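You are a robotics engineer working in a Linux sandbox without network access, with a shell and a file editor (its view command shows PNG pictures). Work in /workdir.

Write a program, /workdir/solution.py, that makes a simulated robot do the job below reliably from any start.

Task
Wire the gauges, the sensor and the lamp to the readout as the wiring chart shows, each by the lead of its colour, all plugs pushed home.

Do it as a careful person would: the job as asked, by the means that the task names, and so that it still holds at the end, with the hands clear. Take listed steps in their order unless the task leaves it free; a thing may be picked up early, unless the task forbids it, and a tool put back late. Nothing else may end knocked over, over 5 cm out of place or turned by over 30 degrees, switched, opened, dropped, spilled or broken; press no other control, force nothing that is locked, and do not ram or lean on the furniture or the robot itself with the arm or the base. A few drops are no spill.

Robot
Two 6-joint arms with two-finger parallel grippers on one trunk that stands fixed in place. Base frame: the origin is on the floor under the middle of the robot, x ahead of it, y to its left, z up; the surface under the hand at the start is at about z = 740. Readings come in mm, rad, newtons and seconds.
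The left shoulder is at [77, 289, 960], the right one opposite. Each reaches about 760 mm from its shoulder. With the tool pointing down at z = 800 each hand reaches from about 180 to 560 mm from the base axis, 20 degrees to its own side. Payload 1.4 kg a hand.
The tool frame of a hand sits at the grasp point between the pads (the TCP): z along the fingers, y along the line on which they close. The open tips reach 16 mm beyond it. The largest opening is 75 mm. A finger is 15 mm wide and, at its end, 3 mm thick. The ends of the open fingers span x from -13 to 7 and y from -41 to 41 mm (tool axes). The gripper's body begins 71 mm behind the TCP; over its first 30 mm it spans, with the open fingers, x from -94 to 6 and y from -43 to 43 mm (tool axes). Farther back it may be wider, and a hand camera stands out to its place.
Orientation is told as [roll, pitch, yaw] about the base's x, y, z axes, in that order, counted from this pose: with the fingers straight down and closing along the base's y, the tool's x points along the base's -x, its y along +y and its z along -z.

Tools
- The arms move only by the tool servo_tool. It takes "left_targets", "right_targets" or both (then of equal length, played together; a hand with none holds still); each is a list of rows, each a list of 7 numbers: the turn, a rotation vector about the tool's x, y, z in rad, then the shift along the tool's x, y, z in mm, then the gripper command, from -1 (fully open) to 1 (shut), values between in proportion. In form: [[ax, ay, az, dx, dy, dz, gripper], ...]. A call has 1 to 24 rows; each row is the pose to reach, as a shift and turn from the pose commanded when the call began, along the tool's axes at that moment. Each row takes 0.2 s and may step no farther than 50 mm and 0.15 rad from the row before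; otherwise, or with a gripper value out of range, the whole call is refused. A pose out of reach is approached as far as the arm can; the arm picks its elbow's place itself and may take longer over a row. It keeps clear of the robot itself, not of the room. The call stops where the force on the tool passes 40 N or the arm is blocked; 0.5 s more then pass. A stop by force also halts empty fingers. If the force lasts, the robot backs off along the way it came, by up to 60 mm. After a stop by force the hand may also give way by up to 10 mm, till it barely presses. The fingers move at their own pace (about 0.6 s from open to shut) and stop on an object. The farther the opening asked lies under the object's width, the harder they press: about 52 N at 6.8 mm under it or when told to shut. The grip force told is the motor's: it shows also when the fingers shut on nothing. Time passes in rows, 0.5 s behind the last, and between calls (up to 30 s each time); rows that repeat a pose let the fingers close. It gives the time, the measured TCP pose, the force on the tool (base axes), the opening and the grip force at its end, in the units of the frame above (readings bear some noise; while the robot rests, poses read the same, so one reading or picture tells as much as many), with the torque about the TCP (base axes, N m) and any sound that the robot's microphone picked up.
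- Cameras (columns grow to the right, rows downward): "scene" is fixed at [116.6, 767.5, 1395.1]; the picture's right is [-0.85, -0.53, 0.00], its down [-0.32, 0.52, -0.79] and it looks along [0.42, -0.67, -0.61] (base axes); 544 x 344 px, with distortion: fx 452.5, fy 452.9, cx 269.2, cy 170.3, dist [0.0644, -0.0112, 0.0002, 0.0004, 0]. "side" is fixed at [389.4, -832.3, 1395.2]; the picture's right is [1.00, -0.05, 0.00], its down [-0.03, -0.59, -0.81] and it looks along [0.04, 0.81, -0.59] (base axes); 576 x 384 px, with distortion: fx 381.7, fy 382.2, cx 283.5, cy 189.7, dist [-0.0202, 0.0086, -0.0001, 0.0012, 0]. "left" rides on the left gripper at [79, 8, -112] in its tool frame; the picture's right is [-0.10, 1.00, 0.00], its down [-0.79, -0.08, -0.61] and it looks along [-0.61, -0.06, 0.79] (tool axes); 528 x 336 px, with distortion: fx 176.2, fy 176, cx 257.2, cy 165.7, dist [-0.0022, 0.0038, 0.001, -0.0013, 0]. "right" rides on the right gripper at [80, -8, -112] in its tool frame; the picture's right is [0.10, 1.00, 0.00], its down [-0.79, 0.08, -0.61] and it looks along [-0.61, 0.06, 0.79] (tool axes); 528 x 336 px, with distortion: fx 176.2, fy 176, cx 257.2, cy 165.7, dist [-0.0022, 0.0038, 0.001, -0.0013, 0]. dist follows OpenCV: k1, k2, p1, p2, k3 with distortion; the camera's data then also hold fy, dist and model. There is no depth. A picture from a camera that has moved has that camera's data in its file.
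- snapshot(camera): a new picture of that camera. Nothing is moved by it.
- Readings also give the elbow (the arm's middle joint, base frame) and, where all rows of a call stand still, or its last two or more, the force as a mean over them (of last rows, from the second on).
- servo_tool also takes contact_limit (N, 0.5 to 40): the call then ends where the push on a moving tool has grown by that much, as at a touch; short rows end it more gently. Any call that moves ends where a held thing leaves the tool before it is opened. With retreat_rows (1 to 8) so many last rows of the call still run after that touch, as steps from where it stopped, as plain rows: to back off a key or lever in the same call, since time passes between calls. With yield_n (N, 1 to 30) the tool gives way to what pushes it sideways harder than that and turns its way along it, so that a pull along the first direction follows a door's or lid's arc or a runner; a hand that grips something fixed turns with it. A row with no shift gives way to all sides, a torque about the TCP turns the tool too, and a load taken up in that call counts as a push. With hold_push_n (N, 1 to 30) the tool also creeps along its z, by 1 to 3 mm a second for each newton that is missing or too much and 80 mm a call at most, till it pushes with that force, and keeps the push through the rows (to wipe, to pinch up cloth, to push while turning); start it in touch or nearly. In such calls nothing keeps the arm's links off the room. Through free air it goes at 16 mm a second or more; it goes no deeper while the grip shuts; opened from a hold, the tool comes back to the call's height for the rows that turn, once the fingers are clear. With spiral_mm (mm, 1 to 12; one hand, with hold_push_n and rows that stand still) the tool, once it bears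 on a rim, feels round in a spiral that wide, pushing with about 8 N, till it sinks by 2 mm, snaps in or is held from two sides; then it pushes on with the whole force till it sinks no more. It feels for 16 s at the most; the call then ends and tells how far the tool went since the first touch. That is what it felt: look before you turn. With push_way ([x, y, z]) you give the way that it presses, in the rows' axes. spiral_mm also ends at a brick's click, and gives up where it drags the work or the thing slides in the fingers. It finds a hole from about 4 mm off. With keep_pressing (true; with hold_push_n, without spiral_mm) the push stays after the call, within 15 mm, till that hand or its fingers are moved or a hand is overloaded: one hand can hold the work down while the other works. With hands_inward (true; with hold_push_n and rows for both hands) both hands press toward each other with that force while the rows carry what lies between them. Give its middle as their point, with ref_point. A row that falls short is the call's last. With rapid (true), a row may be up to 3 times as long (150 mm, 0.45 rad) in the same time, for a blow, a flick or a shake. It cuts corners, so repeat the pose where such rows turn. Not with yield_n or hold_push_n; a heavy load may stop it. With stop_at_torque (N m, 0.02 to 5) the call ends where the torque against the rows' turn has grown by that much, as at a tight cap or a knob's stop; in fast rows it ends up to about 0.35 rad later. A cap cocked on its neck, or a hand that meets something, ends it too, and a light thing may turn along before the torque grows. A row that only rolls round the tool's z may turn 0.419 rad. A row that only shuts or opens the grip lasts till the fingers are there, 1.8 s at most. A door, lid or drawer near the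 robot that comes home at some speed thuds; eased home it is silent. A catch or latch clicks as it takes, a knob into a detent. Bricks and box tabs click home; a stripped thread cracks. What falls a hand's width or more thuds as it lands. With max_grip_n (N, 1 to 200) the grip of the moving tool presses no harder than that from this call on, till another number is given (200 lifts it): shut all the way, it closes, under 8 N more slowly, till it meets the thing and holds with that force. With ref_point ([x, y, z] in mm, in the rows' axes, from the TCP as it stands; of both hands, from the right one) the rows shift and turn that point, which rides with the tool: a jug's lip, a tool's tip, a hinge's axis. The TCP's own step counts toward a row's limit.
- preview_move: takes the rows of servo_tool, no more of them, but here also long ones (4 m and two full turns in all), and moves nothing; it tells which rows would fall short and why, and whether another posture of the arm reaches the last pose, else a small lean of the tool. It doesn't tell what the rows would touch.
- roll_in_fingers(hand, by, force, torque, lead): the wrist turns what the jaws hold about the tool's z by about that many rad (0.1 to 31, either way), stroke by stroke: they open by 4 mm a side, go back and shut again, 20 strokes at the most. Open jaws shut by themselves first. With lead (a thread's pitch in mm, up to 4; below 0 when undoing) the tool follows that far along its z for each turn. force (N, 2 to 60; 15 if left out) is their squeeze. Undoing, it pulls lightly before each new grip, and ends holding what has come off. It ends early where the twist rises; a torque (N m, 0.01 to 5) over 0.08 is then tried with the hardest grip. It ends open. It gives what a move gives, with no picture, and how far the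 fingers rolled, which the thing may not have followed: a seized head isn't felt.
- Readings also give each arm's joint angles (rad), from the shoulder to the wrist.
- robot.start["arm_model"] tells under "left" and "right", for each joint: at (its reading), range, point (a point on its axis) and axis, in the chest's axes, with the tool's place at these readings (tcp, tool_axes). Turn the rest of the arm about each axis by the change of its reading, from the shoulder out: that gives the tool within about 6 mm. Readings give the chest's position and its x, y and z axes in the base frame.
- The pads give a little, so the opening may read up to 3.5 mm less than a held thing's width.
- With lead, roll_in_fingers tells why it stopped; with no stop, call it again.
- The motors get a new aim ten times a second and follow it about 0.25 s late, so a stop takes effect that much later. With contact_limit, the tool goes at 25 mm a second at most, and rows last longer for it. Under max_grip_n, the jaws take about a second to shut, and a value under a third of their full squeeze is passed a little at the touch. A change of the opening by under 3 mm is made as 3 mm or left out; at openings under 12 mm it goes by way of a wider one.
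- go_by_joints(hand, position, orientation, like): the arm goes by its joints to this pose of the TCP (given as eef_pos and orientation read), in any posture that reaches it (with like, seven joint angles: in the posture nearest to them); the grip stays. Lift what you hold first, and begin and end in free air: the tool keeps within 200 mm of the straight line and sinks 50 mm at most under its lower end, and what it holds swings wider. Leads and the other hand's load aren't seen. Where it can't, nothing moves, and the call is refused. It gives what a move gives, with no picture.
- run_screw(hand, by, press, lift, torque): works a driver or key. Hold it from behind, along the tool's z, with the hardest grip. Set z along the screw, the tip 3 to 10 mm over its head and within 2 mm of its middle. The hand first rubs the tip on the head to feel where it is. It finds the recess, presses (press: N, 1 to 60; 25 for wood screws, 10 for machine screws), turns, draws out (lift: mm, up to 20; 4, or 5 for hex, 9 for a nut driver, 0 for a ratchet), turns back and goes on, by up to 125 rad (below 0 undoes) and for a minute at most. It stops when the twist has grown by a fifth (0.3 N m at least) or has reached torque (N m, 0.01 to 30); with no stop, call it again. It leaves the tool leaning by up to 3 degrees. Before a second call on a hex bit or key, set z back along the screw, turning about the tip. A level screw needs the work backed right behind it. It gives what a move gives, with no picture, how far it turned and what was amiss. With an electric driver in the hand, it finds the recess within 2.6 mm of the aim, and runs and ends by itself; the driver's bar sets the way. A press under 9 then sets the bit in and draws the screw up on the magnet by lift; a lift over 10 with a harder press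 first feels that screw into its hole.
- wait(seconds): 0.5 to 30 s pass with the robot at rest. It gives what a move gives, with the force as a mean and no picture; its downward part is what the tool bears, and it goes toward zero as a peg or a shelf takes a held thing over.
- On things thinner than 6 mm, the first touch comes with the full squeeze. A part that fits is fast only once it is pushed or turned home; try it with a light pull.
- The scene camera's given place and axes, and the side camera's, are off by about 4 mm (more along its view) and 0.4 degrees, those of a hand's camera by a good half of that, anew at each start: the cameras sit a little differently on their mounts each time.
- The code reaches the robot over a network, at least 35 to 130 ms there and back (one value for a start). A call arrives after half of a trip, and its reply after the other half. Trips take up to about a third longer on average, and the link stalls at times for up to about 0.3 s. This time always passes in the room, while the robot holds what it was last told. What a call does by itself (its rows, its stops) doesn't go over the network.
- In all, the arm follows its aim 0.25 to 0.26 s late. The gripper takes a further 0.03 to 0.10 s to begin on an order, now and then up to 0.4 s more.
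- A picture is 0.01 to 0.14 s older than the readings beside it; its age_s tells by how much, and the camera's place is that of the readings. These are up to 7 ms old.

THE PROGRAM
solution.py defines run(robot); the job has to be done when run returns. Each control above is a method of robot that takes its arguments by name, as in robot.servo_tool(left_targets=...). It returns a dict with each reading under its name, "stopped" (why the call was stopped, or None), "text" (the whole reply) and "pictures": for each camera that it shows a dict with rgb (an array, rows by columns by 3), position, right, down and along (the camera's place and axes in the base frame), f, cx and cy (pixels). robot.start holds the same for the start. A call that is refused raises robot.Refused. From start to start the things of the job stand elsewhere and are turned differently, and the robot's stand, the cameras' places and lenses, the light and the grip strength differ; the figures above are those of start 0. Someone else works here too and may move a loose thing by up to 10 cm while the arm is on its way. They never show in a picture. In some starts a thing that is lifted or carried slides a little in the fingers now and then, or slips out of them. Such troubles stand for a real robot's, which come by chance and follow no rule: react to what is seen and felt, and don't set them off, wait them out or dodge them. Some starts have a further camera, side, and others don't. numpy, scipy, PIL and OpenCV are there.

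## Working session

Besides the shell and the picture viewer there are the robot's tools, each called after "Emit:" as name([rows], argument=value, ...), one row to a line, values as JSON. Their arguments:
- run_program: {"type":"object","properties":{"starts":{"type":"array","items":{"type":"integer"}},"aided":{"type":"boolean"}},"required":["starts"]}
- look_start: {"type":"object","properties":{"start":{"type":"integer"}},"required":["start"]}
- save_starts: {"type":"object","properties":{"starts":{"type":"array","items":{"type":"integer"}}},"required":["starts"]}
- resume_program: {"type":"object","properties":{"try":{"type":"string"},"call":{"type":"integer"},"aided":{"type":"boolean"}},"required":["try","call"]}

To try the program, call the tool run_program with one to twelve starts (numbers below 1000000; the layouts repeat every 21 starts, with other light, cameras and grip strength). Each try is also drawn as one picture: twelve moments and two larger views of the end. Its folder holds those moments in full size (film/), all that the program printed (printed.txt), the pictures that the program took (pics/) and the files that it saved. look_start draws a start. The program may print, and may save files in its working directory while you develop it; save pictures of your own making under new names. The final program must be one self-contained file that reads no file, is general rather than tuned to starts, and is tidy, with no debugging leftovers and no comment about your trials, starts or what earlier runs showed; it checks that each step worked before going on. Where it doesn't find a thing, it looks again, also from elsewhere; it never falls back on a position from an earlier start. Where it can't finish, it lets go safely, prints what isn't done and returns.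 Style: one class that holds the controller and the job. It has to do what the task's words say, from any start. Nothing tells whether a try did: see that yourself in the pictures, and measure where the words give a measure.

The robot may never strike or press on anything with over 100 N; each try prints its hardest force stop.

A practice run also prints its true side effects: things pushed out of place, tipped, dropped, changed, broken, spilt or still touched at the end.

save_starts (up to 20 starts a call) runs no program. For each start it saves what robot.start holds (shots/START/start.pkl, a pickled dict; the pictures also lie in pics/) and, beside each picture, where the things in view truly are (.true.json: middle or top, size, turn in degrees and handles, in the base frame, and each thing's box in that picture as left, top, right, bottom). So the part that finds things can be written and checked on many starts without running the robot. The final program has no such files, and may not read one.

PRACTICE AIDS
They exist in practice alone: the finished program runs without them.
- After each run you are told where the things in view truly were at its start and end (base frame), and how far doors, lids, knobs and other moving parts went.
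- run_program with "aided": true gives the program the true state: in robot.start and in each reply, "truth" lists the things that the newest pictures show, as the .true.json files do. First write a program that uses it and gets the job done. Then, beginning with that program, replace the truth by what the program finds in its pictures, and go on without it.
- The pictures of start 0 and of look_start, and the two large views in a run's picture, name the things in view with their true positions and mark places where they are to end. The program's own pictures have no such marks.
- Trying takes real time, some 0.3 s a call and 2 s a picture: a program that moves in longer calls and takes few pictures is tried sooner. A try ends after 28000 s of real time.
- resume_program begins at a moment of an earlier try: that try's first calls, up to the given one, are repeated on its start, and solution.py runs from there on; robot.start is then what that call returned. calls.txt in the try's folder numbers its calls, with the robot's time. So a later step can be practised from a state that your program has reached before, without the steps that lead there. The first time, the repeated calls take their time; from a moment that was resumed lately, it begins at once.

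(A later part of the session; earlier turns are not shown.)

View /workdir/v/a.png

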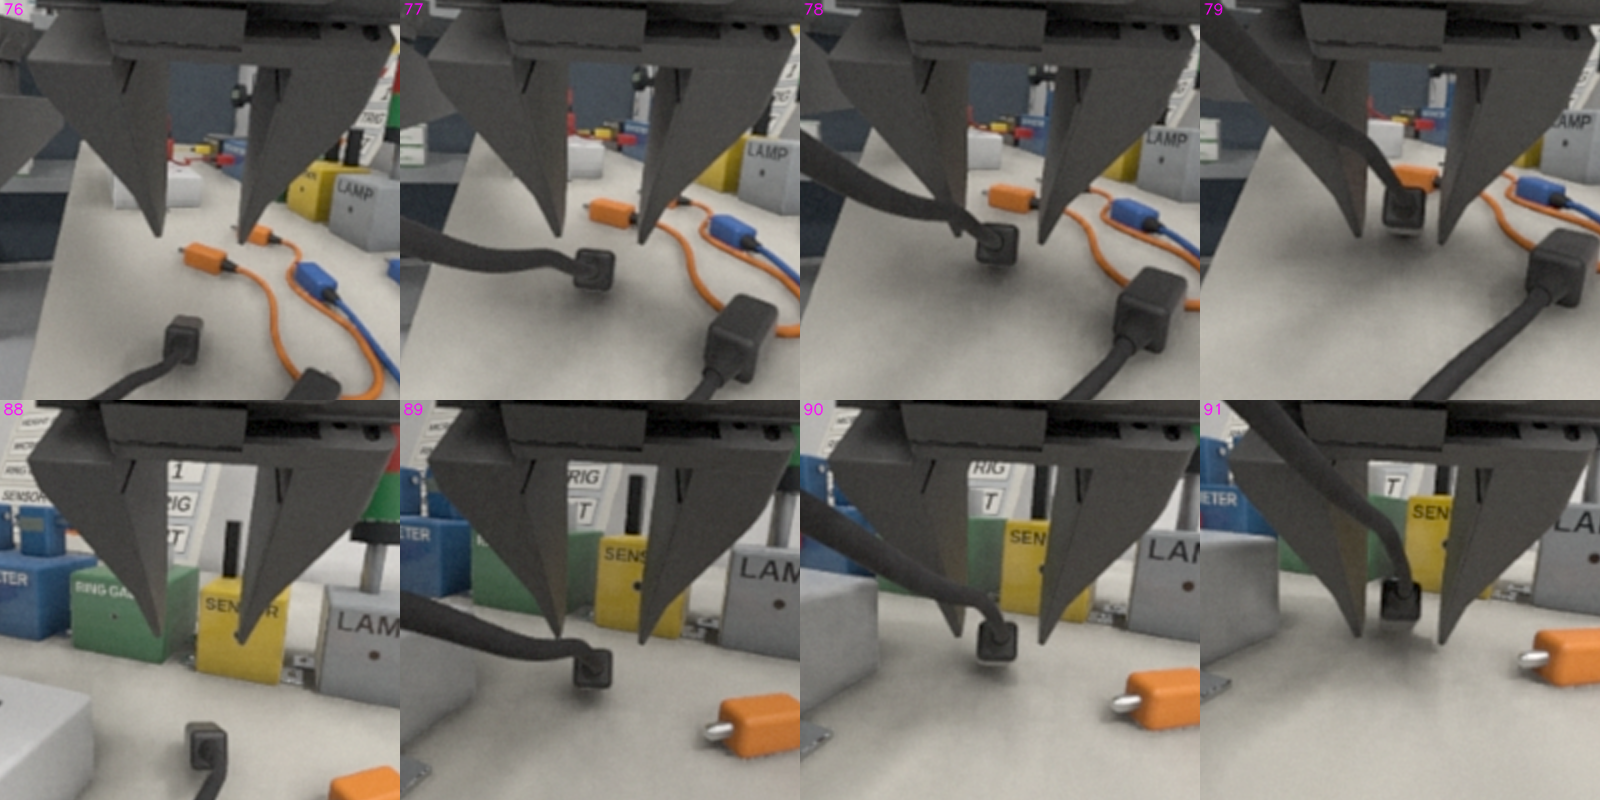

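```bash
cd /workdir; wc -l src/*; cat build.sh; cat src/00_head*
```

```text
  349 src/00_head.py
  284 src/10_vision.py
  257 src/20_plugs.py
  684 src/30_job.py
    4 src/40_run.py
 1578 total
#!/bin/sh
cd /workdir; cat src/*.py > wiring.py
"""Wire the gauges, the sensor and the lamp to the readout.

All planning is done in the bench frame: its origin is on the table under the middle of the
readout, x points at the instruments and z up.  Lengths are in mm, poses are 4 x 4 matrices.
A plug's frame sits in the middle of its body, with z along the pin and y across the fingers.
"""
from contextlib import suppress
from dataclasses import dataclass, replace
from itertools import islice, product

import cv2
import numpy as np
from scipy.spatial.transform import Rotation

HANDS = ("left", "right")
SIDE = {"left": 1, "right": -1}
JOINTS = [0, 1, 3, 4, 5, 6]                     # the readings carry one dummy joint
STIFFNESS = np.array([330e3, 400e3, 300e3, 16e3, 15e3, 15e3])      # N mm / rad
FLEX = 0.11                                     # the links bend by this share of what the joints give
TABLE_HEIGHT = 740.0
FULL_OPENING = 75.0

# Housings as x0, x1, y0, y1, height.
HOUSINGS = {
    "readout": (-52, 52, -110, 110, 41),
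    "height gauge": (165, 275, 155, 255, 64),
    "micrometer": (165, 255, 15, 125, 64),
    "ring gauge": (165, 255, -95, -15, 64),
    "sensor": (165, 235, -180, -120, 64),
    "lamp": (165, 235, -265, -205, 64),
}
HOUSING_ROUNDING = 3.0
DISPLAY = (-42, -14, -22, 98)
# What stands on the housings, and the room that the chart takes.
FITTINGS = ((205, 268, 175, 235, 200), (205, 245, -15, 118, 112), (200, 252, -82, -28, 86),
            (202, 226, -176, -124, 110), (190, 236, -258, -212, 184))
CHART_ROOM = (310, 600, -215, 345, 330)
TABLE = (-105, 595, -600, 600)
SHELF = (-200, 162, -440, 440, 800, 875)        # the robot's own, in the base frame

DEVICE_SOCKETS = {name: (165, (box[2] + box[3]) / 2, 34)
                  for name, box in HOUSINGS.items() if name != "readout"}
READOUT_SOCKETS = {name: (30, y, 41)
                   for name, y in zip(("1", "2", "3", "TRIG", "OUT"), (80, 40, 0, -40, -80))}
SOCKETS = {**DEVICE_SOCKETS, **READOUT_SOCKETS}
WIDE_SOCKETS = ("sensor", "lamp", "TRIG", "OUT")

# The wiring chart, in an order that leaves each hand room beside the plugs that are already in.
WIRING = {"left": (("red", "micrometer", "3"), ("yellow", "height gauge", "2")),
          "right": (("black", "sensor", "TRIG"), ("blue", "ring gauge", "1"), ("orange", "lamp", "OUT"))}

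HUES = {"red": 2, "orange": 24.5, "yellow": 48, "blue": 221, "green": 135}
PIN_LENGTH = {"yellow": 14, "red": 14, "blue": 14, "black": 10, "orange": 10}
PLUG_HALF = np.array([8.0, 8.0, 16.0])
PLUG_ROUNDING = 3.0
PLUG_WIDTHS = (12.5, 22)                        # between the fingers, flat or on edge
SLEEVE_RADIUS = 5.0
FINGERTIPS = np.array([(5.5, 0, 16), (-6, 0, 16)])      # the corners of the fingers' ends
GRIP_POINT = np.array([-3.0, 0.0, 9.0])         # the middle of the pads' hold on a plug
LEAD_RADIUS = 2.5
HOVER = 65
ROOM_TO_PLUG = 2
THINNEST = 1.5                                  # fingers closer than this hold nothing
PUSHES = (10, 14, 18, 22, 26, 30)
ROCKING = np.radians(3)
BESIDE = (0, 9)
LANE = 70                                       # plugs are carried this side of the instruments
OUTSIDE = 360                                   # and this far out past the ends of their row
LEAD_SPAN = 280
REST = np.array([100, 330])                     # the open table beside the instruments
ATTEMPTS = 10
SEARCH = ((0, 0), (3, 0), (-3, 0), (1.5, 2.6), (-1.5, -2.6), (-1.5, 2.6), (1.5, -2.6), (6, 0), (-6, 0))
GRASP_OPENING = 30
RELEASE_OPENING = 25
# Ways to take a lying plug, as the tool's tilt and its turn from the pin's heading.
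FOR_DEVICE = [(40, 0), (35, 0)]
FOR_READOUT = [(47, 0), (44, 0)]
FROM_BEHIND = [(tilt, 0) for tilt in (25, 15, 5)]
FROM_AHEAD = [(tilt, 180) for tilt in (15, 30, 0, 40, -15)]
CABLE_WAYS = [(tilt, yaw) for yaw in (0, 180, 25, -25, 155, -155, 50, -50, 130, -130)
              for tilt in (20, 30, 8)]
# Where the left hand looks over the table from: x, y, z, heading, tilt.
VIEWPOINTS = ((70, 300, 150, -10, 0), (200, 370, 150, -10, 10), (-30, 250, 150, -40, -15),
              (60, 120, 200, -20, 10), (130, 430, 150, 30, 0), (260, 380, 170, -30, 35))
REGISTER_TRIES = 5
MAP_STEP = 2.5
MAP_SHAPE = (481, 281)
# Stretches of an open finger's outline as its camera sees it.
FINGER_EDGES = np.array([[(-21.2, 37.5, -3.7), (-7.5, 37.5, 12.9)],
                         [(-5, 37.5, 15.3), (3, 37.5, 16)], [(5, 41.2, 14), (5, 44.9, -6)]])


class Trouble(Exception):
    """A step did not work out; the job may try it again, knowing of these plugs on the table."""

    def __init__(self, message, plugs=()):
        super().__init__(message)
        self.plugs = list(plugs)


# ---------------------------------------------------------------- geometry

def pose(rotation=np.eye(3), position=(0, 0, 0)):
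    result = np.eye(4)
    result[:3, :3], result[:3, 3] = rotation, position
    return result


def shift(x, y=None, z=None):
    return pose(position=x if y is None else (x, y, z))


def turn(vector):
    return pose(cv2.Rodrigues(np.asarray(vector, float))[0])


def screw(twist):
    """The pose for a shift (mm) and a rotation vector (rad), given as six numbers."""
    return shift(twist[:3]) @ turn(twist[3:])


def twist_of(frame):
    return np.r_[frame[:3, 3], cv2.Rodrigues(frame[:3, :3])[0].ravel()]


def inverse(frame):
    return pose(frame[:3, :3].T, -frame[:3, :3].T @ frame[:3, 3])


def carry(frame, points):
    return np.asarray(points, float) @ frame[:3, :3].T + frame[:3, 3]


def unit(vectors):
    return vectors / (np.linalg.norm(vectors, axis=-1, keepdims=True) + 1e-12)


def nearest_rotation(matrix):
    u, _, vt = np.linalg.svd(np.asarray(matrix, float))
    return u @ vt


def tool_pose(position, heading=0.0, tilt=0.0):
    """Fingers down, then leaning forward by tilt, the whole turned to heading (degrees)."""
    return (shift(position) @ turn([0, 0, np.radians(heading)])
            @ turn([0, np.radians(180 - tilt), 0]))


def lying_plug(x, y, heading):
    return tool_pose((x, y, PLUG_HALF[0]), heading, 90)


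def heading_of(frame):
    return np.degrees(np.arctan2(-frame[0, 1], frame[1, 1]))


def unrolled(plug):
    """The plug turned about its pin till its sides are upright."""
    return tool_pose(plug[:3, 3], bearing(plug[:2, 2]), np.degrees(np.arccos(-plug[2, 2])))


def bearing(way):
    return np.degrees(np.arctan2(way[1], way[0]))


def wrap(degrees):
    return (degrees + 180) % 360 - 180


def sizes(millimetres, degrees):
    """Six numbers to scale a twist by, from one or three lengths and one or three angles."""
    return np.r_[np.ones(3) * millimetres, np.radians(np.ones(3) * degrees)]


def nudge(frame, twist):
    """The frame shifted, and turned about its own origin, in the outer axes."""
    return pose(turn(twist[3:])[:3, :3] @ frame[:3, :3], frame[:3, 3] + twist[:3])


def difference(frame, other):
    """The nudge that takes `other` to `frame`."""
    return np.r_[frame[:3, 3] - other[:3, 3], twist_of(frame @ inverse(other))[3:]]


def between(start, end, millimetres, radians):
    """Poses on the straight way to `end`, no farther apart than this."""
    way = difference(end, start)
    count = int(max(np.linalg.norm(way[:3]) / millimetres, np.linalg.norm(way[3:]) / radians)) + 1
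    return [nudge(start, way * k / count) for k in range(1, count + 1)]


def apart(frame, other):
    return np.linalg.norm(frame[:2, 3] - other[:2, 3])


def pin_angle(held):
    """How far (degrees) a held plug's pin is turned from the fingers toward the camera."""
    return np.degrees(np.arctan2(held[0, 2], held[2, 2]))


def pin_tip(colour):
    return shift(0, 0, PLUG_HALF[2] + PIN_LENGTH[colour])


def bend_of(plug, others):
    """How far to a plug's left these other parts of its lead lie, in sum."""
    return sum(carry(inverse(plug), other[:3, 3])[1] for other in others)


def squared(held):
    """A plug's pose in the tool frame once the fingers have centred and aligned it."""
    return shift(held[0, 3], 0, held[2, 3]) @ turn([0, np.radians(pin_angle(held)), 0])


def box_limits(boxes, floor=0):
    """Lower and upper corners of boxes that stand on the table, or at this height."""
    boxes = np.array(list(boxes), float)
    return np.c_[boxes[:, [0, 2]], np.full(len(boxes), floor)], boxes[:, [1, 3, 4]]


def box_distance(points, low, high):
    """From each point to the nearest box; below zero inside one."""
    gap = np.maximum(low - points[..., None, :], points[..., None, :] - high)
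    return (np.linalg.norm(np.maximum(gap, 0), axis=-1) + np.minimum(gap.max(-1), 0)).min(-1)


def hidden(points, eye, low, high):
    """Which points lie behind or inside one of the boxes, seen from the eye."""
    way = (eye - points)[..., None, :] + 1e-9
    a, b = (low - points[..., None, :]) / way, (high - points[..., None, :]) / way
    enter, leave = np.minimum(a, b).max(-1), np.maximum(a, b).min(-1)
    return ((leave > np.maximum(enter, 0)) & (enter < 1)).any(-1)


def box_outline(centre, half, rounding, eye, spacing):
    """Points and directions on the edges that the eye sees of a rounded box.

    The third result tells which of them are on its silhouette.
    """
    points, ways, outer = [], [], []
    for axis in range(3):
        a, b = (axis + 1) % 3, (axis + 2) % 3
        reach = half[axis] - rounding - 0.5
        steps = np.linspace(-reach, reach, max(3, int(2 * reach / spacing)))
        for sign_a, sign_b in ((1, 1), (1, -1), (-1, 1), (-1, -1)):
            out = np.zeros(3)
            out[a], out[b] = sign_a, sign_b
            core = centre + out * (half - rounding)
            facing = (eye - core) * out
            seen = int(facing[a] > rounding) + int(facing[b] > rounding)
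            if not seen:
                continue
            way = np.eye(3)[axis]
            normal = unit(out if seen == 2 else np.cross(way, eye - core))
            normal = normal * np.sign(normal @ out)
            points += [core + rounding * normal + s * way for s in steps]
            ways += [way] * len(steps)
            outer += [seen == 1] * len(steps)
    return np.array(points), np.array(ways), np.array(outer)


def hand_spheres(opening):
    """Spheres (x, y, z, radius) that wrap the gripper and its camera, in the tool frame."""
    gap = opening / 2
    finger = [(2, 1.5, 13, 3.5), (-4, 1.5, 13, 3.5), (1, 3, 2, 6), (-12, 3, 1, 6), (-3, 6, -16, 10),
              (-23, 5, -16, 9), (-8, 10, -42, 15), (-42, 9, -38, 13), (-66, 8, -50, 10),
              (-87, 6, -58, 8)]
    fingers = [(x, side * (gap + y), z, r) for x, y, z, r in finger for side in (1, -1)]
    body = [(x, y, -76, 16) for x in (-10, -44, -78) for y in (-30, 0, 30)]
    body += [(-44, 0, z, 33) for z in (-105, -140, -175)]
    camera = [(x, 0, -120, 8) for x in (5, 25, 45, 62)] + [(86, 0, -120, 21)]
    return np.array(fingers + body + camera, float)


def hand_hulls(opening):
    """The corners of the two fingers and of their rail, in the tool frame."""
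    finger = np.array([(7, 0, 16), (7, 4, 16), (-7, 0, 16), (-7, 4, 16), (6, 0, -62), (6, 28, -55),
                       (6, 28, -86), (-90, 0, -58), (-90, 22, -58)]) + (0, opening / 2, 0)
    return finger, finger * (1, -1, 1), np.array(list(product((6, -90), (46, -46), (-57, -100))))


@dataclass
class Chain:
    """An arm's joints, as axes in space at the angles `rest`."""

    rest: np.ndarray
    limits: np.ndarray
    points: np.ndarray
    axes: np.ndarray
    tool: np.ndarray

    @classmethod
    def of(cls, model, chest):
        rest, limits, points, axes = (np.array(model[key], float)[JOINTS]
                                      for key in ("at", "range", "point", "axis"))
        tool = pose(nearest_rotation(np.transpose(model["tool_axes"])), model["tcp"])
        return cls(rest, limits, carry(chest, points), unit(axes) @ chest[:3, :3].T, chest @ tool)

    def links(self, angles):
        """The tool's pose, and each joint's point and axis."""
        frame, points, axes = np.eye(4), [], []
        for point, axis, angle in zip(self.points, self.axes, angles - self.rest):
            points.append(frame[:3, :3] @ point + frame[:3, 3])
            axes.append(frame[:3, :3] @ axis)
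            rotation = cv2.Rodrigues(axis * angle)[0]
            frame = frame @ pose(rotation, point - rotation @ point)
        return frame @ self.tool, np.array(points), np.array(axes)

    def jacobian(self, angles):
        tool, points, axes = self.links(angles)
        return tool, np.vstack([np.cross(axes, tool[:3, 3] - points).T, axes.T])

    def solve(self, goal, seed=None):
        """Joint angles for a tool pose, or None if the arm cannot take it."""
        if seed is None:
            offset = goal[:3, 3] - self.points[0]
            azimuth = np.arctan2(offset[1], offset[0])
            roll = (np.radians(heading_of(goal)) - azimuth + np.pi) % (2 * np.pi) - np.pi
            seed = np.array([azimuth * self.axes[0, 2], 0.7, 1.5, 0.5, np.pi / 2,
                             -np.clip(roll, -1.6, 1.6) * self.axes[0, 2]])
        weights = np.array([1, 1, 1, 200, 200, 200.0])
        angles = seed
        for _ in range(25):
            tool, jacobian = self.jacobian(angles)
            error = weights * difference(goal, tool)
            if np.abs(error).max() < 0.05:
                return angles
            jacobian = jacobian * weights[:, None]
            step = np.linalg.solve(jacobian.T @ jacobian + 25 * np.eye(6), jacobian.T @ error)
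            angles = np.clip(angles + step * min(1, 0.5 / np.abs(step).max()), *self.limits.T)
        return None

    def slack(self, angles):
        """How far (degrees) the nearest joint is from its stop."""
        return np.degrees(np.minimum(angles - self.limits[:, 0], self.limits[:, 1] - angles).min())

    def spheres(self, angles, opening):
        """Spheres round the hand, the wrist's motor and the forearm."""
        tool, points, axes = self.links(angles)
        hand = hand_spheres(opening)
        hand[:, :3] = carry(tool, hand[:, :3])
        out = axes[4] * np.sign(axes[4] @ (points[4] - points[5]))
        rim = np.array([np.cos(a) * axes[3] + np.sin(a) * np.cross(out, axes[3]) for a in np.arange(8) * np.pi / 4])
        motor = [(*(points[4] + 20 * out), 32)] + [(*(points[4] + 42 * out + 21 * way), 11) for way in rim]
        arm = [(*(points[3] + points[4]) / 2, 38)]
        arm += [(*(points[3] + s * (points[2] - points[3])), 42) for s in np.linspace(0, 1, 6)]
        return np.vstack([hand, motor, arm])
```

```bash
cd /workdir; cat src/10_vision*
```

```text
# ---------------------------------------------------------------- vision

@dataclass
class View:
    """A picture with its camera; `blocked` marks where the robot hides the scene."""

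    rgb: np.ndarray
    frame: np.ndarray
    focal: np.ndarray
    centre: np.ndarray
    lens: np.ndarray
    blocked: np.ndarray

    @classmethod
    def of(cls, picture):
        rotation = nearest_rotation(np.array([picture[k] for k in ("right", "down", "along")]).T)
        return cls(picture["rgb"].astype(np.float32), pose(rotation, picture["position"]),
                   np.array([picture["f"], picture.get("fy", picture["f"])]),
                   np.array([picture["cx"], picture["cy"]]),
                   np.array(picture.get("dist", np.zeros(5)), float),
                   np.zeros(picture["rgb"].shape[:2], np.float32))

    @property
    def eye(self):
        return self.frame[:3, 3]

    def moved(self, correction):
        return replace(self, frame=correction @ self.frame)

    def project(self, points):
        local = (np.asarray(points, float) - self.eye) @ self.frame[:3, :3]
        depth = np.maximum(local[..., 2], 1.0)
        x, y = local[..., 0] / depth, local[..., 1] / depth
        k1, k2, p1, p2, k3 = self.lens
        r = np.minimum(x * x + y * y, 3.5)
        gain = 1 + r * (k1 + r * (k2 + r * k3))
        return self.centre + self.focal * np.stack(
            [x * gain + 2 * p1 * x * y + p2 * (r + 2 * x * x),
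             y * gain + 2 * p2 * x * y + p1 * (r + 2 * y * y)], -1)

    def rays(self, pixels):
        normal = (np.asarray(pixels, float).reshape(-1, 1, 2) - self.centre) / self.focal
        normal = cv2.undistortPoints(normal, np.eye(3), self.lens).reshape(-1, 2)
        return unit(np.c_[normal, np.ones(len(normal))] @ self.frame[:3, :3].T)

    def sees(self, pixels):
        return sample(self.blocked, pixels, outside=1.0) < 0.01

    def cover(self, points):
        """Mark the picture where the hull of these points is."""
        pixels = np.clip(self.project(points), -9999, 9999).round().astype(np.int32)
        cv2.fillConvexPoly(self.blocked, cv2.convexHull(pixels), 1)

    def block(self, spheres):
        """Mark the picture where these spheres are."""
        around = np.linspace(0, 2 * np.pi, 12, endpoint=False)[:, None]
        for *middle, radius in spheres:
            way = middle - self.eye
            distance = np.linalg.norm(way)
            if way @ self.frame[:3, 2] >= 1.2 * radius:
                a = unit(np.cross(way, self.frame[:3, 1]))
                rim = np.cos(around) * a + np.sin(around) * np.cross(way / distance, a)
                self.cover(middle + rim * radius / np.sqrt(1 - (radius / distance) ** 2))


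def sample(image, pixels, outside=None, method=cv2.INTER_LINEAR):
    """The image's values at pixels of any shape; beyond its border `outside`, or the border's."""
    shape = pixels.shape[:-1]
    flat = np.clip(pixels, -9999, 9999).reshape(-1, 2).astype(np.float32)
    count = len(flat)
    flat = np.vstack([flat, np.zeros((1024 - count % 1024, 2), np.float32)]).reshape(-1, 1024, 2)
    border = cv2.BORDER_REPLICATE if outside is None else cv2.BORDER_CONSTANT
    values = cv2.remap(image, flat, None, method, borderMode=border, borderValue=outside or 0)
    return values.reshape((-1,) + image.shape[2:])[:count].reshape(shape + image.shape[2:])


def ramp(values, low, high):
    return np.clip((values - low) / (high - low), 0, 1)


def likeness(rgb, colour):
    """For each pixel, from 0 to 1, how much it has this colour."""
    hue, saturation, value = np.moveaxis(cv2.cvtColor(rgb / 255, cv2.COLOR_RGB2HSV), -1, 0)
    if colour == "black":
        around = cv2.morphologyEx(cv2.blur(value, (3, 3)), cv2.MORPH_CLOSE, np.ones((41, 41)))
        value = value / (around + 0.02)
        return ramp(value, 0.7, 0.3) * ramp(saturation * value, 0.2, 0.1)
    off = np.abs((hue - HUES[colour] + 180) % 360 - 180)
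    width = 25 if colour in ("blue", "green") else 12
    return ramp(off, width + 2, width - 4) * ramp(saturation, 0.22, 0.52) * ramp(value, 0.08, 0.16)


def image_normals(view, points, ways):
    pixels = view.project(points)
    along = unit(view.project(points + 0.5 * ways) - pixels)
    return pixels, along, np.stack([-along[..., 1], along[..., 0]], -1)


def find_edges(view, points, ways, reach):
    """Search across each projected edge for the picture's; gives pixels, normals, strength."""
    pixels, along, normal = image_normals(view, points, ways)
    steps = np.arange(-reach - 1, reach + 1.01, 0.25)
    grid = (pixels[:, None, None] + normal[:, None, None] * steps[:, None, None]
            + along[:, None, None] * np.array([-1.0, 0, 1])[:, None])
    profile = sample(view.rgb, grid, method=cv2.INTER_CUBIC).mean(2)
    change = np.linalg.norm(profile[:, 6:] - profile[:, :-6], axis=2)
    peak = change.argmax(1)
    inner = np.clip(peak, 1, change.shape[1] - 2)
    a, b, c = (change[np.arange(len(peak)), inner + k] for k in (-1, 0, 1))
    offset = steps[inner + 3] + 0.125 * (a - c) / np.minimum(a - 2 * b + c, -1e-6)
    found = pixels + normal * offset[:, None]
    clear = view.sees(found + 2 * normal) & view.sees(found - 2 * normal)
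    return found, normal, np.where((peak == inner) & clear, b, 0)


def edge_evidence(view, points, ways, weights, frames, blur):
    """For each of the frames, how well the picture's edges back the edges carried by it."""
    image = cv2.GaussianBlur(view.rgb, (0, 0), blur)
    across = blur * image_normals(view, points, ways)[2]
    pixels = view.project(points @ frames[:, :3, :3].swapaxes(1, 2) + frames[:, None, :3, 3])
    change = np.linalg.norm(sample(image, pixels + across) - sample(image, pixels - across), axis=2)
    return ((np.minimum(change, 35) - 12) * view.sees(pixels)) @ weights


def fit_step(view, frame, points, found, normals, weights, scale, prior):
    """One robust step that moves `frame` (in its own axes) so that its points meet the picture's.

    The prior is the frame that was expected and the inverse of its covariance.
    """
    pixels = view.project(carry(frame, points))
    error = ((found - pixels) * normals).sum(1)
    slope = np.stack([((view.project(carry(frame, points + step)) - pixels) * normals).sum(1) * 10
                      for step in 0.1 * np.eye(3)], 1)
    jacobian = np.c_[slope, np.cross(points, slope)]
    weights = weights / (1 + (error / scale) ** 2) ** 2
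    expected, information = prior
    total = jacobian.T @ (jacobian * weights[:, None]) + information
    pull = jacobian.T @ (weights * error) + information @ twist_of(inverse(frame) @ expected)
    return frame @ screw(np.linalg.solve(total, pull)), error, total


def spread(millimetres, degrees):
    """The covariance of a pose with these standard deviations."""
    return np.diag(sizes(millimetres, degrees) ** 2)


def bench_edges(view):
    """The edges of the housings and of the display that this view can see, and their weights.

    Edges that crowd together in the picture are easily mistaken and count for little.
    """
    low, high = box_limits(HOUSINGS.values())
    parts = [box_outline((a + b) / 2, (b - a) / 2, HOUSING_ROUNDING, view.eye, 4)
             for a, b in zip(low, high)]
    x0, x1, y0, y1 = DISPLAY
    top = HOUSINGS["readout"][4]
    long = [(x, y, top) for x in (x0, x1) for y in np.linspace(y0 + 3, y1 - 3, 28)]
    short = [(x, y, top) for y in (y0, y1) for x in np.linspace(x0 + 3, x1 - 3, 7)]
    parts.append((np.array(long + short), np.repeat(np.eye(3)[[1, 0]], [56, 14], 0), np.ones(70)))
    points, ways, outer = (np.concatenate(part) for part in zip(*parts))
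    keep = ~hidden(points, view.eye, low + 1.5, high - 1.5) & view.sees(view.project(points))
    keep &= ((points - view.eye) @ view.frame[:3, 2] > 25)
    keep &= ~hidden(points, view.eye, *box_limits(FITTINGS, HOUSINGS["lamp"][4]))
    points, ways, outer = points[keep], ways[keep], outer[keep]
    pixels, along, normal = image_normals(view, points, ways)
    offsets = pixels - pixels[:, None]
    along, across = (np.abs(np.einsum("ijk,ik->ij", offsets, way)) for way in (along, normal))
    in_line = ((along < 4) & (across < 0.7)).sum(1)
    beside = ((along < 4) & (across < 4)).sum(1) > in_line
    weights = np.where(outer, 1.0, 0.3) * np.where(points[:, 2] < 3, 0.7, 1)
    weights *= np.where(beside, 0.2, 1)
    keep = np.arange(len(points)) % np.maximum(in_line // 2, 1) == 0
    return points[keep], ways[keep], weights[keep]


def socket_frame(name):
    """At the socket's mouth, with z the way in."""
    return tool_pose(SOCKETS[name], 0, 90 if name in DEVICE_SOCKETS else 0)


def find_socket(view, name, reach):
    """The pixel of a socket's dark hole in its light ring, within `reach` pixels, or None."""
    frame = socket_frame(name)
    radius = 3.0 if name in WIDE_SOCKETS else 2.0
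    around = np.linspace(0, 2 * np.pi, 12, endpoint=False)
    circle = np.c_[np.cos(around), np.sin(around), np.zeros(12)]
    hole, ring = (view.project(carry(frame, circle * r)) for r in (0.45 * radius, radius + 0.8))
    if (unit(frame[:3, 3] - view.eye) @ frame[:3, 2] < 0.3 or np.ptp(ring, axis=0).min() < 3.5
            or not view.sees(ring).all()):
        return None
    steps = np.linspace(-reach, reach, 41)
    moves = np.stack(np.meshgrid(steps, steps), -1).reshape(-1, 1, 2)
    grey = np.log(view.rgb.mean(2) + 10)
    inside, outside = (sample(grey, p + moves, method=cv2.INTER_CUBIC) for p in (hole, ring))
    score = outside.mean(1) - inside.mean(1)
    best = score.argmax()
    even = (outside[best] - inside[best].mean()).min() > 0.3 * score[best]
    if score[best] < 0.12 or not even or np.abs(moves[best]).max() > 0.93 * reach:
        return None
    return view.project(frame[:3, 3]) + moves[best, 0]


def fit_bench(view, pivot, doubt, frame):
    """Fit the bench, first taken to have its pivot at `frame`, to the picture.

    Gives that frame, its covariance and the weight of the edges that back it.
    """
    prior = (shift(pivot), np.linalg.inv(doubt))
    points, ways, weights = bench_edges(view.moved(shift(pivot) @ inverse(frame)))
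    if len(points) < 10:
        return frame, doubt, 0
    for reach in (4, 3, 3, 2.5, 2, 1.5, 1.5, 1.5):
        now = view.moved(shift(pivot) @ inverse(frame))
        found, normals, strength = find_edges(now, points, ways, reach)
        if reach in (4, 2):
            zoom = {name: max(1, 0.8 * view.focal[0] / np.linalg.norm(spot - now.eye))
                    for name, spot in SOCKETS.items()}
            holes = {name: find_socket(now, name, reach * zoom[name]) for name in SOCKETS}
            holes = {name: pixel for name, pixel in holes.items() if pixel is not None}
        spots = np.reshape([SOCKETS[name] for name in holes], (-1, 3)).repeat(2, 0)
        pixels = np.reshape(list(holes.values()), (-1, 2)).repeat(2, 0)
        across = np.reshape([np.eye(2) / zoom[name] for name in holes], (-1, 2))
        trust = np.r_[weights * ramp(strength, 8, 30), np.full(len(spots), 6.0)]
        frame, error, total = fit_step(
            view, frame, np.vstack([points, spots]) - pivot, np.vstack([found, pixels]),
            np.vstack([normals, across]), 2 * trust, reach / 2, prior)
    return frame, np.linalg.inv(total), trust @ np.exp(-(error / 0.7) ** 2)


def register(view, pivot, doubt):
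    """Correct a view's pose by the bench that it shows.

    The view may be off by a shift and a turn about the pivot, of the covariance `doubt`.
    Gives the correction, its covariance and the weight of the edges that back it.
    """
    points, ways, weights = bench_edges(view)
    if len(points) < 10:
        return np.eye(4), doubt, 0
    root, dice = np.linalg.cholesky(doubt), np.random.default_rng(0)
    best, start = (-np.inf, None), np.zeros(6)
    for _ in range(REGISTER_TRIES):
        frame, covariance, backing = fit_bench(view, pivot, doubt, shift(pivot) @ screw(root @ start))
        strain = np.linalg.solve(root, twist_of(shift(-pivot) @ frame))
        if backing - 0.5 * strain @ strain > best[0]:
            best = (backing - 0.5 * strain @ strain, (shift(pivot) @ inverse(frame), covariance, backing))
        start = np.zeros(6)
        for width, blur in ((1.3, 3.0), (0.5, 2.0), (0.2, 1.2)):
            draws = start + width * dice.standard_normal((500, 6))
            twists = draws @ root.T
            frames = np.tile(shift(pivot), (len(draws), 1, 1))
            frames[:, :3, :3] = Rotation.from_rotvec(twists[:, 3:]).as_matrix()
            frames[:, :3, 3] += twists[:, :3]
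            score = edge_evidence(view, points[::2], ways[::2], 2 * weights[::2],
                                  frames @ shift(-pivot), blur)
            start = draws[np.argmax(score - 4 * (draws ** 2).sum(1))]
    return best[1]


def locate_bench(views):
    """The bench frame in the base frame, from views given in the base frame."""
    marks = {"blue": "micrometer", "green": "ring gauge", "yellow": "sensor"}
    grid = np.stack(np.meshgrid(np.arange(200, 520, 5.0), np.arange(-260, 260, 5.0),
                                [TABLE_HEIGHT], indexing="ij"), -1).reshape(-1, 3)
    score = np.zeros(len(grid))
    for view in views:
        for colour, name in marks.items():
            x0, x1, y0, y1, top = HOUSINGS[name]
            spots = [(x, y, z) for y in np.linspace(y0 + 6, y1 - 6, 4)
                     for x, z in ((x0, 8), (x0, 30), (x0 + 6, top), (x0 + 25, top), (x1 - 5, top))]
            image = cv2.GaussianBlur(likeness(view.rgb, colour), (0, 0), 1.5)
            score += sample(image, view.project(grid[:, None] + spots), outside=0.0).mean(1)
    rough = shift(grid[score.argmax()])
    steps = np.arange(-36, 37, 3.0)
    frames = np.array([shift(x, y, 0) @ turn([0, 0, np.radians(angle)])
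                       for x in steps for y in steps for angle in range(-6, 7, 2)])
    score = np.zeros(len(frames))
    for view in views:
        view = view.moved(inverse(rough))
        points, ways, weights = bench_edges(view)
        if len(points):
            score += edge_evidence(view, points[::2], ways[::2], weights[::2], frames, 1.5)
    return rough @ frames[score.argmax()]
```

```bash
cd /workdir; cat src/20_plugs.py
```

```text
def on_table(points, margin):
    x0, x1, y0, y1 = TABLE
    x, y = points[..., 0], points[..., 1]
    return (x > x0 + margin) & (x < x1 - margin) & (y > y0 + margin) & (y < y1 - margin)


def on_plane(view, pixels, height):
    rays = view.rays(pixels)
    return view.eye + rays * (height - view.eye[2]) / np.minimum(rays[:, 2:], -1e-3)


def table_map(view, height, step, middle=None, size=None):
    """Points of a level plane over the table, their pixels, and which of them the view sees."""
    if middle is None:
        bounds = np.reshape(TABLE, (2, 2))
        middle, size = bounds.mean(1), np.ptp(bounds, axis=1) / 2
    xs, ys = (np.arange(-s, s + 0.01, step) + m for s, m in zip(size * np.ones(2), middle))
    grid = np.stack(np.meshgrid(xs, ys, [height]), -1)[:, :, 0]
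    pixels = view.project(grid)
    seen = view.sees(pixels) & on_table(grid, 2) & ((grid - view.eye) @ view.frame[:3, 2] > 20)
    low, high = box_limits([*HOUSINGS.values(), *FITTINGS, CHART_ROOM])
    seen[seen] = ~hidden(grid[seen], view.eye, low - 1, high + 1)
    return grid, pixels, seen


def map_places(points):
    """Where these points are in a map of the whole table."""
    return (points[..., :2] - (TABLE[0], TABLE[2])) / MAP_STEP


def at_places(chart, points):
    return sample(chart, map_places(points), outside=0.0)


def long_marks(marks, length):
    """Where the marks join up to at least this length, as a cable does and a plug's sleeve does not."""
    _, labels, boxes, _ = cv2.connectedComponentsWithStats(cv2.dilate(np.uint8(marks), np.ones((3, 3))))
    return (np.hypot(boxes[:, 2], boxes[:, 3]) > length)[labels] & (labels > 0)


def plug_outline(view, plug):
    """The silhouette of a plug's body: points and ways in its frame, pixels, outward normals."""
    points, ways, outer = box_outline(np.zeros(3), PLUG_HALF, PLUG_ROUNDING,
                                      carry(inverse(plug), view.eye), 3)
    points, ways = points[outer], ways[outer]
    pixels, _, normals = image_normals(view, carry(plug, points), ways @ plug[:3, :3].T)
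    normals *= np.sign(((pixels - view.project(plug[:3, 3])) * normals).sum(1))[:, None]
    return points, ways, pixels, normals


def match_plug(view, tint, plugs, reach, step):
    """Which of these plug poses, shifted in the picture, fits best: score, pose and pixel."""
    steps = np.arange(-reach, reach + 0.01, step)
    moves = np.stack(np.meshgrid(steps, steps), -1).reshape(-1, 1, 2)
    best = (-1, None, None)
    for plug in plugs:
        _, _, rim, normals = plug_outline(view, plug)
        middle = view.project(plug[:3, 3])
        inside, outside = (sample(tint, rim + k * normals + moves) for k in (-1.5, 1.5))
        shape = (np.clip(1.6 * (inside - outside), -0.5, 1) * view.sees(rim + moves)).mean(1)
        score = shape * sample(tint, (rim + middle) / 2 + moves).mean(1)
        if score.max() > best[0]:
            best = (score.max(), plug, middle + moves[score.argmax(), 0])
    return best


def tail_evidence(view, tint, dark, plug):
    """How plainly a dark sleeve and a cable leave the rear of this plug, from 0 to 1."""
    _, _, rim, normals = plug_outline(view, plug)
    hull = cv2.convexHull((rim + 1.5 * normals).astype(np.float32))

    def shown(image, points):
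        pixels = view.project(carry(plug, points))
        free = view.sees(pixels) & [cv2.pointPolygonTest(hull, tuple(map(float, p)), False) < 0
                                    for p in pixels]
        return (sample(image, pixels) @ free + 0.3) / (free.sum() + 1)

    sleeve = shown(dark, [(0, y, z) for y in (-2, 0, 2) for z in (-19, -21.5, -24)])
    steps = np.arange(3, 34, 3.0)
    cable = max(shown(tint, np.c_[droop * steps, (slant + bend * steps) * steps, -28 - steps])
                for droop, slant, bend in product((0, 0.15), np.linspace(-0.4, 0.4, 9), (-0.012, 0, 0.012)))
    return 0.4 * sleeve + 0.6 * cable


def find_plugs(view, colour, middle=None, size=None):
    """The plugs of a colour that lie on the table, as (score, pose), the surest first."""
    tint, dark = (likeness(view.rgb, c).astype(np.float32) for c in (colour, "black"))
    grid, pixels, seen = table_map(view, PLUG_HALF[0], 2.0, middle, size)
    bulk = cv2.blur(sample(tint, pixels) * seen, (7, 7))
    peaks = np.argwhere((bulk > 0.55) & (bulk == cv2.dilate(bulk, np.ones((9, 9)))))
    plugs, tried = [], []
    for row, column in sorted(peaks, key=lambda peak: -bulk[tuple(peak)]):
        place = grid[row, column]
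        if len(tried) > 40 or any(np.linalg.norm(place - other) < 12 for other in tried):
            continue
        tried.append(place)
        scale = view.focal[0] / ((place - view.eye) @ view.frame[:3, 2])
        heading = 0
        for turns, reach, step in ((range(0, 180, 15), 14, 2), (range(-9, 10, 3), 3, 0.75)):
            guesses = [lying_plug(*place[:2], heading + angle) for angle in turns]
            score, plug, pixel = match_plug(view, tint, guesses, reach * scale, step * scale)
            place, heading = on_plane(view, pixel, PLUG_HALF[0])[0], heading_of(plug)
            if score < 0.3:
                break
        if score > 0.4 and box_distance(place, *box_limits(HOUSINGS.values())) > 5 and on_table(place, 4):
            ends = [lying_plug(*place[:2], heading + angle) for angle in (0, 180)]
            tails = [tail_evidence(view, tint, dark, plug) for plug in ends]
            plugs.append((0.6 * score + 0.4 * max(tails), ends[np.argmax(tails)]))
    plugs.sort(key=lambda found: -found[0])
    return [(score, plug) for k, (score, plug) in enumerate(plugs) if score > 0.5
            and all(apart(plug, other) > 17 for _, other in plugs[:k])]


def fit_plug(view, colour, plug, doubt, reach=3):
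    """Refine a plug's pose, of covariance `doubt`, on the edges of its body.

    Gives the pose, its covariance and the share of its outline that the picture backs.
    """
    prior = (plug, np.linalg.inv(doubt))
    tint = likeness(view.rgb, colour).astype(np.float32)
    for reach in (reach, reach, 2, 2, 1.5, 1.5):
        points, ways, pixels, outward = plug_outline(view, plug)
        found, normals, strength = find_edges(view, carry(plug, points), ways @ plug[:3, :3].T,
                                              reach)
        drop = sample(tint, found - 2 * outward) - sample(tint, found + 2.5 * outward)
        weights = 3 * ramp(strength, 8, 30) * ramp(drop, 0.1, 0.5)
        plug, error, total = fit_step(view, plug, points, found + 0.2 * outward, normals,
                                      weights, reach / 2, prior)
    return plug, np.linalg.inv(total), np.mean((np.abs(error) < 0.7) & (weights > 0.5))


def plug_guesses(view, plug, unsure):
    """How a plug that was found on the table may lie, as (pose, covariance, score).

    It lies flat, or its stiff cable holds it up, rolled to any angle.  The table's height is
    known with the variance `unsure`.
    """
    guesses = [(plug, spread((np.sqrt(0.5 + unsure), 3, 3), (5, 2, 2)), 0.25)]
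    for roll in (-22, 0, 22, 45):
        rolled = plug @ turn([0, 0, np.radians(roll)])
        sight = np.r_[unit(carry(inverse(rolled), view.eye)), 0, 0, 0]
        guesses.append((rolled @ shift(3 * sight[:3]),
                        spread(2.5, (8, 8, 12)) + 36 * np.outer(sight, sight), 0))
    return guesses


def richness(rgb, colour):
    """How much of this colour each pixel holds; a white gloss does not change it."""
    if colour == "black":
        return -rgb.mean(-1) / 2
    pure = cv2.cvtColor(np.float32([[[HUES[colour], 1, 1]]]), cv2.COLOR_HSV2RGB).ravel()
    return rgb @ unit(pure - pure.mean())


def held_edges(plug, up):
    """The edges of a held plug that run from finger to finger, as its camera sees them from behind.

    Gives points, with the ways that lead off the rear face, for the front of the upper side, the
    rear face's upper edge, its lower edge beside the sleeve, and the sleeve's foot.
    """
    steps = np.linspace(-1, 1, 21)
    square = np.array([(a, b, 0) for a in steps for b in steps if max(abs(a), abs(b)) == 1])
    core = square * (PLUG_HALF - PLUG_ROUNDING) @ plug[:3, :3].T
    middle, beside = np.linspace(-5, 5, 9), np.array([-6, -5.3, -4.6, 4.6, 5.3, 6])
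    edges = []
    for end, out, columns in ((1, up, middle), (-1, up, middle), (-1, -up, beside)):
        aside = columns[:, None] - core[:, 1]
        bulge = np.sqrt(np.maximum(PLUG_ROUNDING ** 2 - aside ** 2, 0))
        last = np.argmax(core @ out + np.where(bulge > 0, bulge, -99), 1)
        points = core[last] + np.outer(bulge[np.arange(len(last)), last], out)
        points[:, 1] = columns
        edges.append((points + carry(plug, (0, 0, end * (PLUG_HALF[2] - PLUG_ROUNDING))), out))
    around = np.linspace(-1, 1, 7)[:, None]
    ring = np.cos(around) * unit(up - plug[:3, 2] * (plug[:3, 2] @ up)) + np.sin(around) * (0, 1, 0)
    return edges + [(carry(plug, (0, 0, -PLUG_HALF[2])) + SLEEVE_RADIUS * ring, -ring)]


def find_held(view, colour, held, width):
    """A held plug's pose, from a view in the tool frame, and how clearly the plug shows.

    The view tells the plug's angle and its place across the line of sight; poses close to `held`
    are favoured.  The opening of the fingers tells how far the plug is rolled about its pin, but
    not which way.  The upper side, seen at a slant, is glossy and may have lost its colour.
    """
    up = np.cross(unit((held[:3, 3] - view.eye) * (1, 0, 1)), (0, 1, 0))
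    steps = np.linspace(-2.5, 2.5, 61)
    moves = np.outer(2.5 * steps, up)[:, None]
    roll = np.radians(np.interp(width, (15.5, 16.5, 17.7, 18.6, 19), (0, 10, 20, 30, 45)))

    def contrast(points, ways, plain=0.0):
        inside, outside = (sample(view.rgb, view.project(points + k * ways + moves),
                                  method=cv2.INTER_CUBIC) for k in (-0.8, 0.8))
        return np.sqrt(np.maximum(richness(inside - outside, colour),
                                  plain * np.linalg.norm(inside - outside, axis=-1))).mean(1)

    best = (-np.inf, held, 0)
    for step, roll in product(steps, {roll, -roll}):
        plug = held @ turn([0, np.radians(8 * step), 0])
        if plug[:3, 2] @ up < 0:
            continue
        (front, _), (crease, _), rear, foot = held_edges(plug @ turn([0, 0, roll]), up)
        clear = contrast(*rear) + (contrast(*foot) if colour != "black" else 0)
        side_shows = ramp(view.project(front[4])[1] - view.project(crease[4])[1], 1, 2.5)
        runs_on = contrast(front[[2, 6]] + [(0, -8, 0), (0, 8, 0)], up, 0.6)      # as a cable would
        change = steps ** 2 + step ** 2
        scores = (clear + 0.7 * contrast(crease - 0.6 * up, up, 0.6)
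                  + side_shows * (contrast(front, up, 0.6) - 0.3 * runs_on - 1.5)
                  - 0.15 * change + 1.2 * np.exp(-change / 0.4))
        k = scores.argmax()
        if scores[k] > best[0]:
            best = (scores[k], shift(moves[k, 0]) @ plug, clear[k])
    return best[1:]


def find_cable(marks_at, spot, reach):
    """The stretch of cable nearest to a spot, and how well it shows; both given like lying plugs."""
    line = np.array([(PLUG_HALF[0] - LEAD_RADIUS, 0, z) for z in range(-10, 11, 2)])
    moves = [(y, angle) for y in np.arange(-reach, reach + 0.1) for angle in range(-30, 31, 10)]
    spots = [lying_plug(*carry(spot, (0, y, 0))[:2], heading_of(spot) + angle) for y, angle in moves]
    scores = marks_at(np.array([carry(other, line) for other in spots])).mean(1)
    best = np.argmax(scores - 0.1 * np.square(np.divide(moves, (reach, 30))).sum(1))
    return scores[best], spots[best]


def trace_cable(marks, plug):
    """Spots on the cable that leaves a lying plug, from a map of its colour."""
    spots, spot = [], plug @ shift(0, 0, -30)
    for _ in range(12):
        score, spot = find_cable(lambda points: at_places(marks, points), spot @ shift(0, 0, -18), 8)
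        if score > 0.3:
            spots.append(spot)
    return spots


def find_mounting(views):
    """How far a hand's camera sits from where it is said to, from views in the tool frame.

    The open fingers are matched as dark wedges before a lighter ground.
    """
    edges = np.vstack([FINGER_EDGES, FINGER_EDGES * (1, -1, 1)])
    points = np.linspace(edges[:, 0], edges[:, 1], 9, axis=1)
    _, _, outward = image_normals(views[0], points, unit(edges[:, 1:] - edges[:, :1]))
    middles = views[0].project(np.repeat([(-2, 39, 5), (-2, -39, 5)], 3, 0))[:, None]
    outward *= np.sign(((views[0].project(points) - middles) * outward).sum(-1, keepdims=True))
    greys = [np.log(view.rgb.mean(2) + 10) for view in views]
    best = np.zeros(3)
    for reach, step in ((11, 1), (1.5, 0.2)):
        steps = np.arange(-reach, reach + 0.01, step)
        moves = best + np.stack(np.meshgrid(steps, steps, steps), -1).reshape(-1, 3)
        pixels = views[0].project(points.reshape(-1, 3) - moves[:, None])
        across = 0.8 * outward.reshape(-1, 2)
        rise = np.array([sample(grey, pixels + across) - sample(grey, pixels - across)
                         for grey in greys])
        best = moves[np.minimum(rise, 0.4 + 0.3 * rise).mean((0, 2)).argmax()]
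    return best
```

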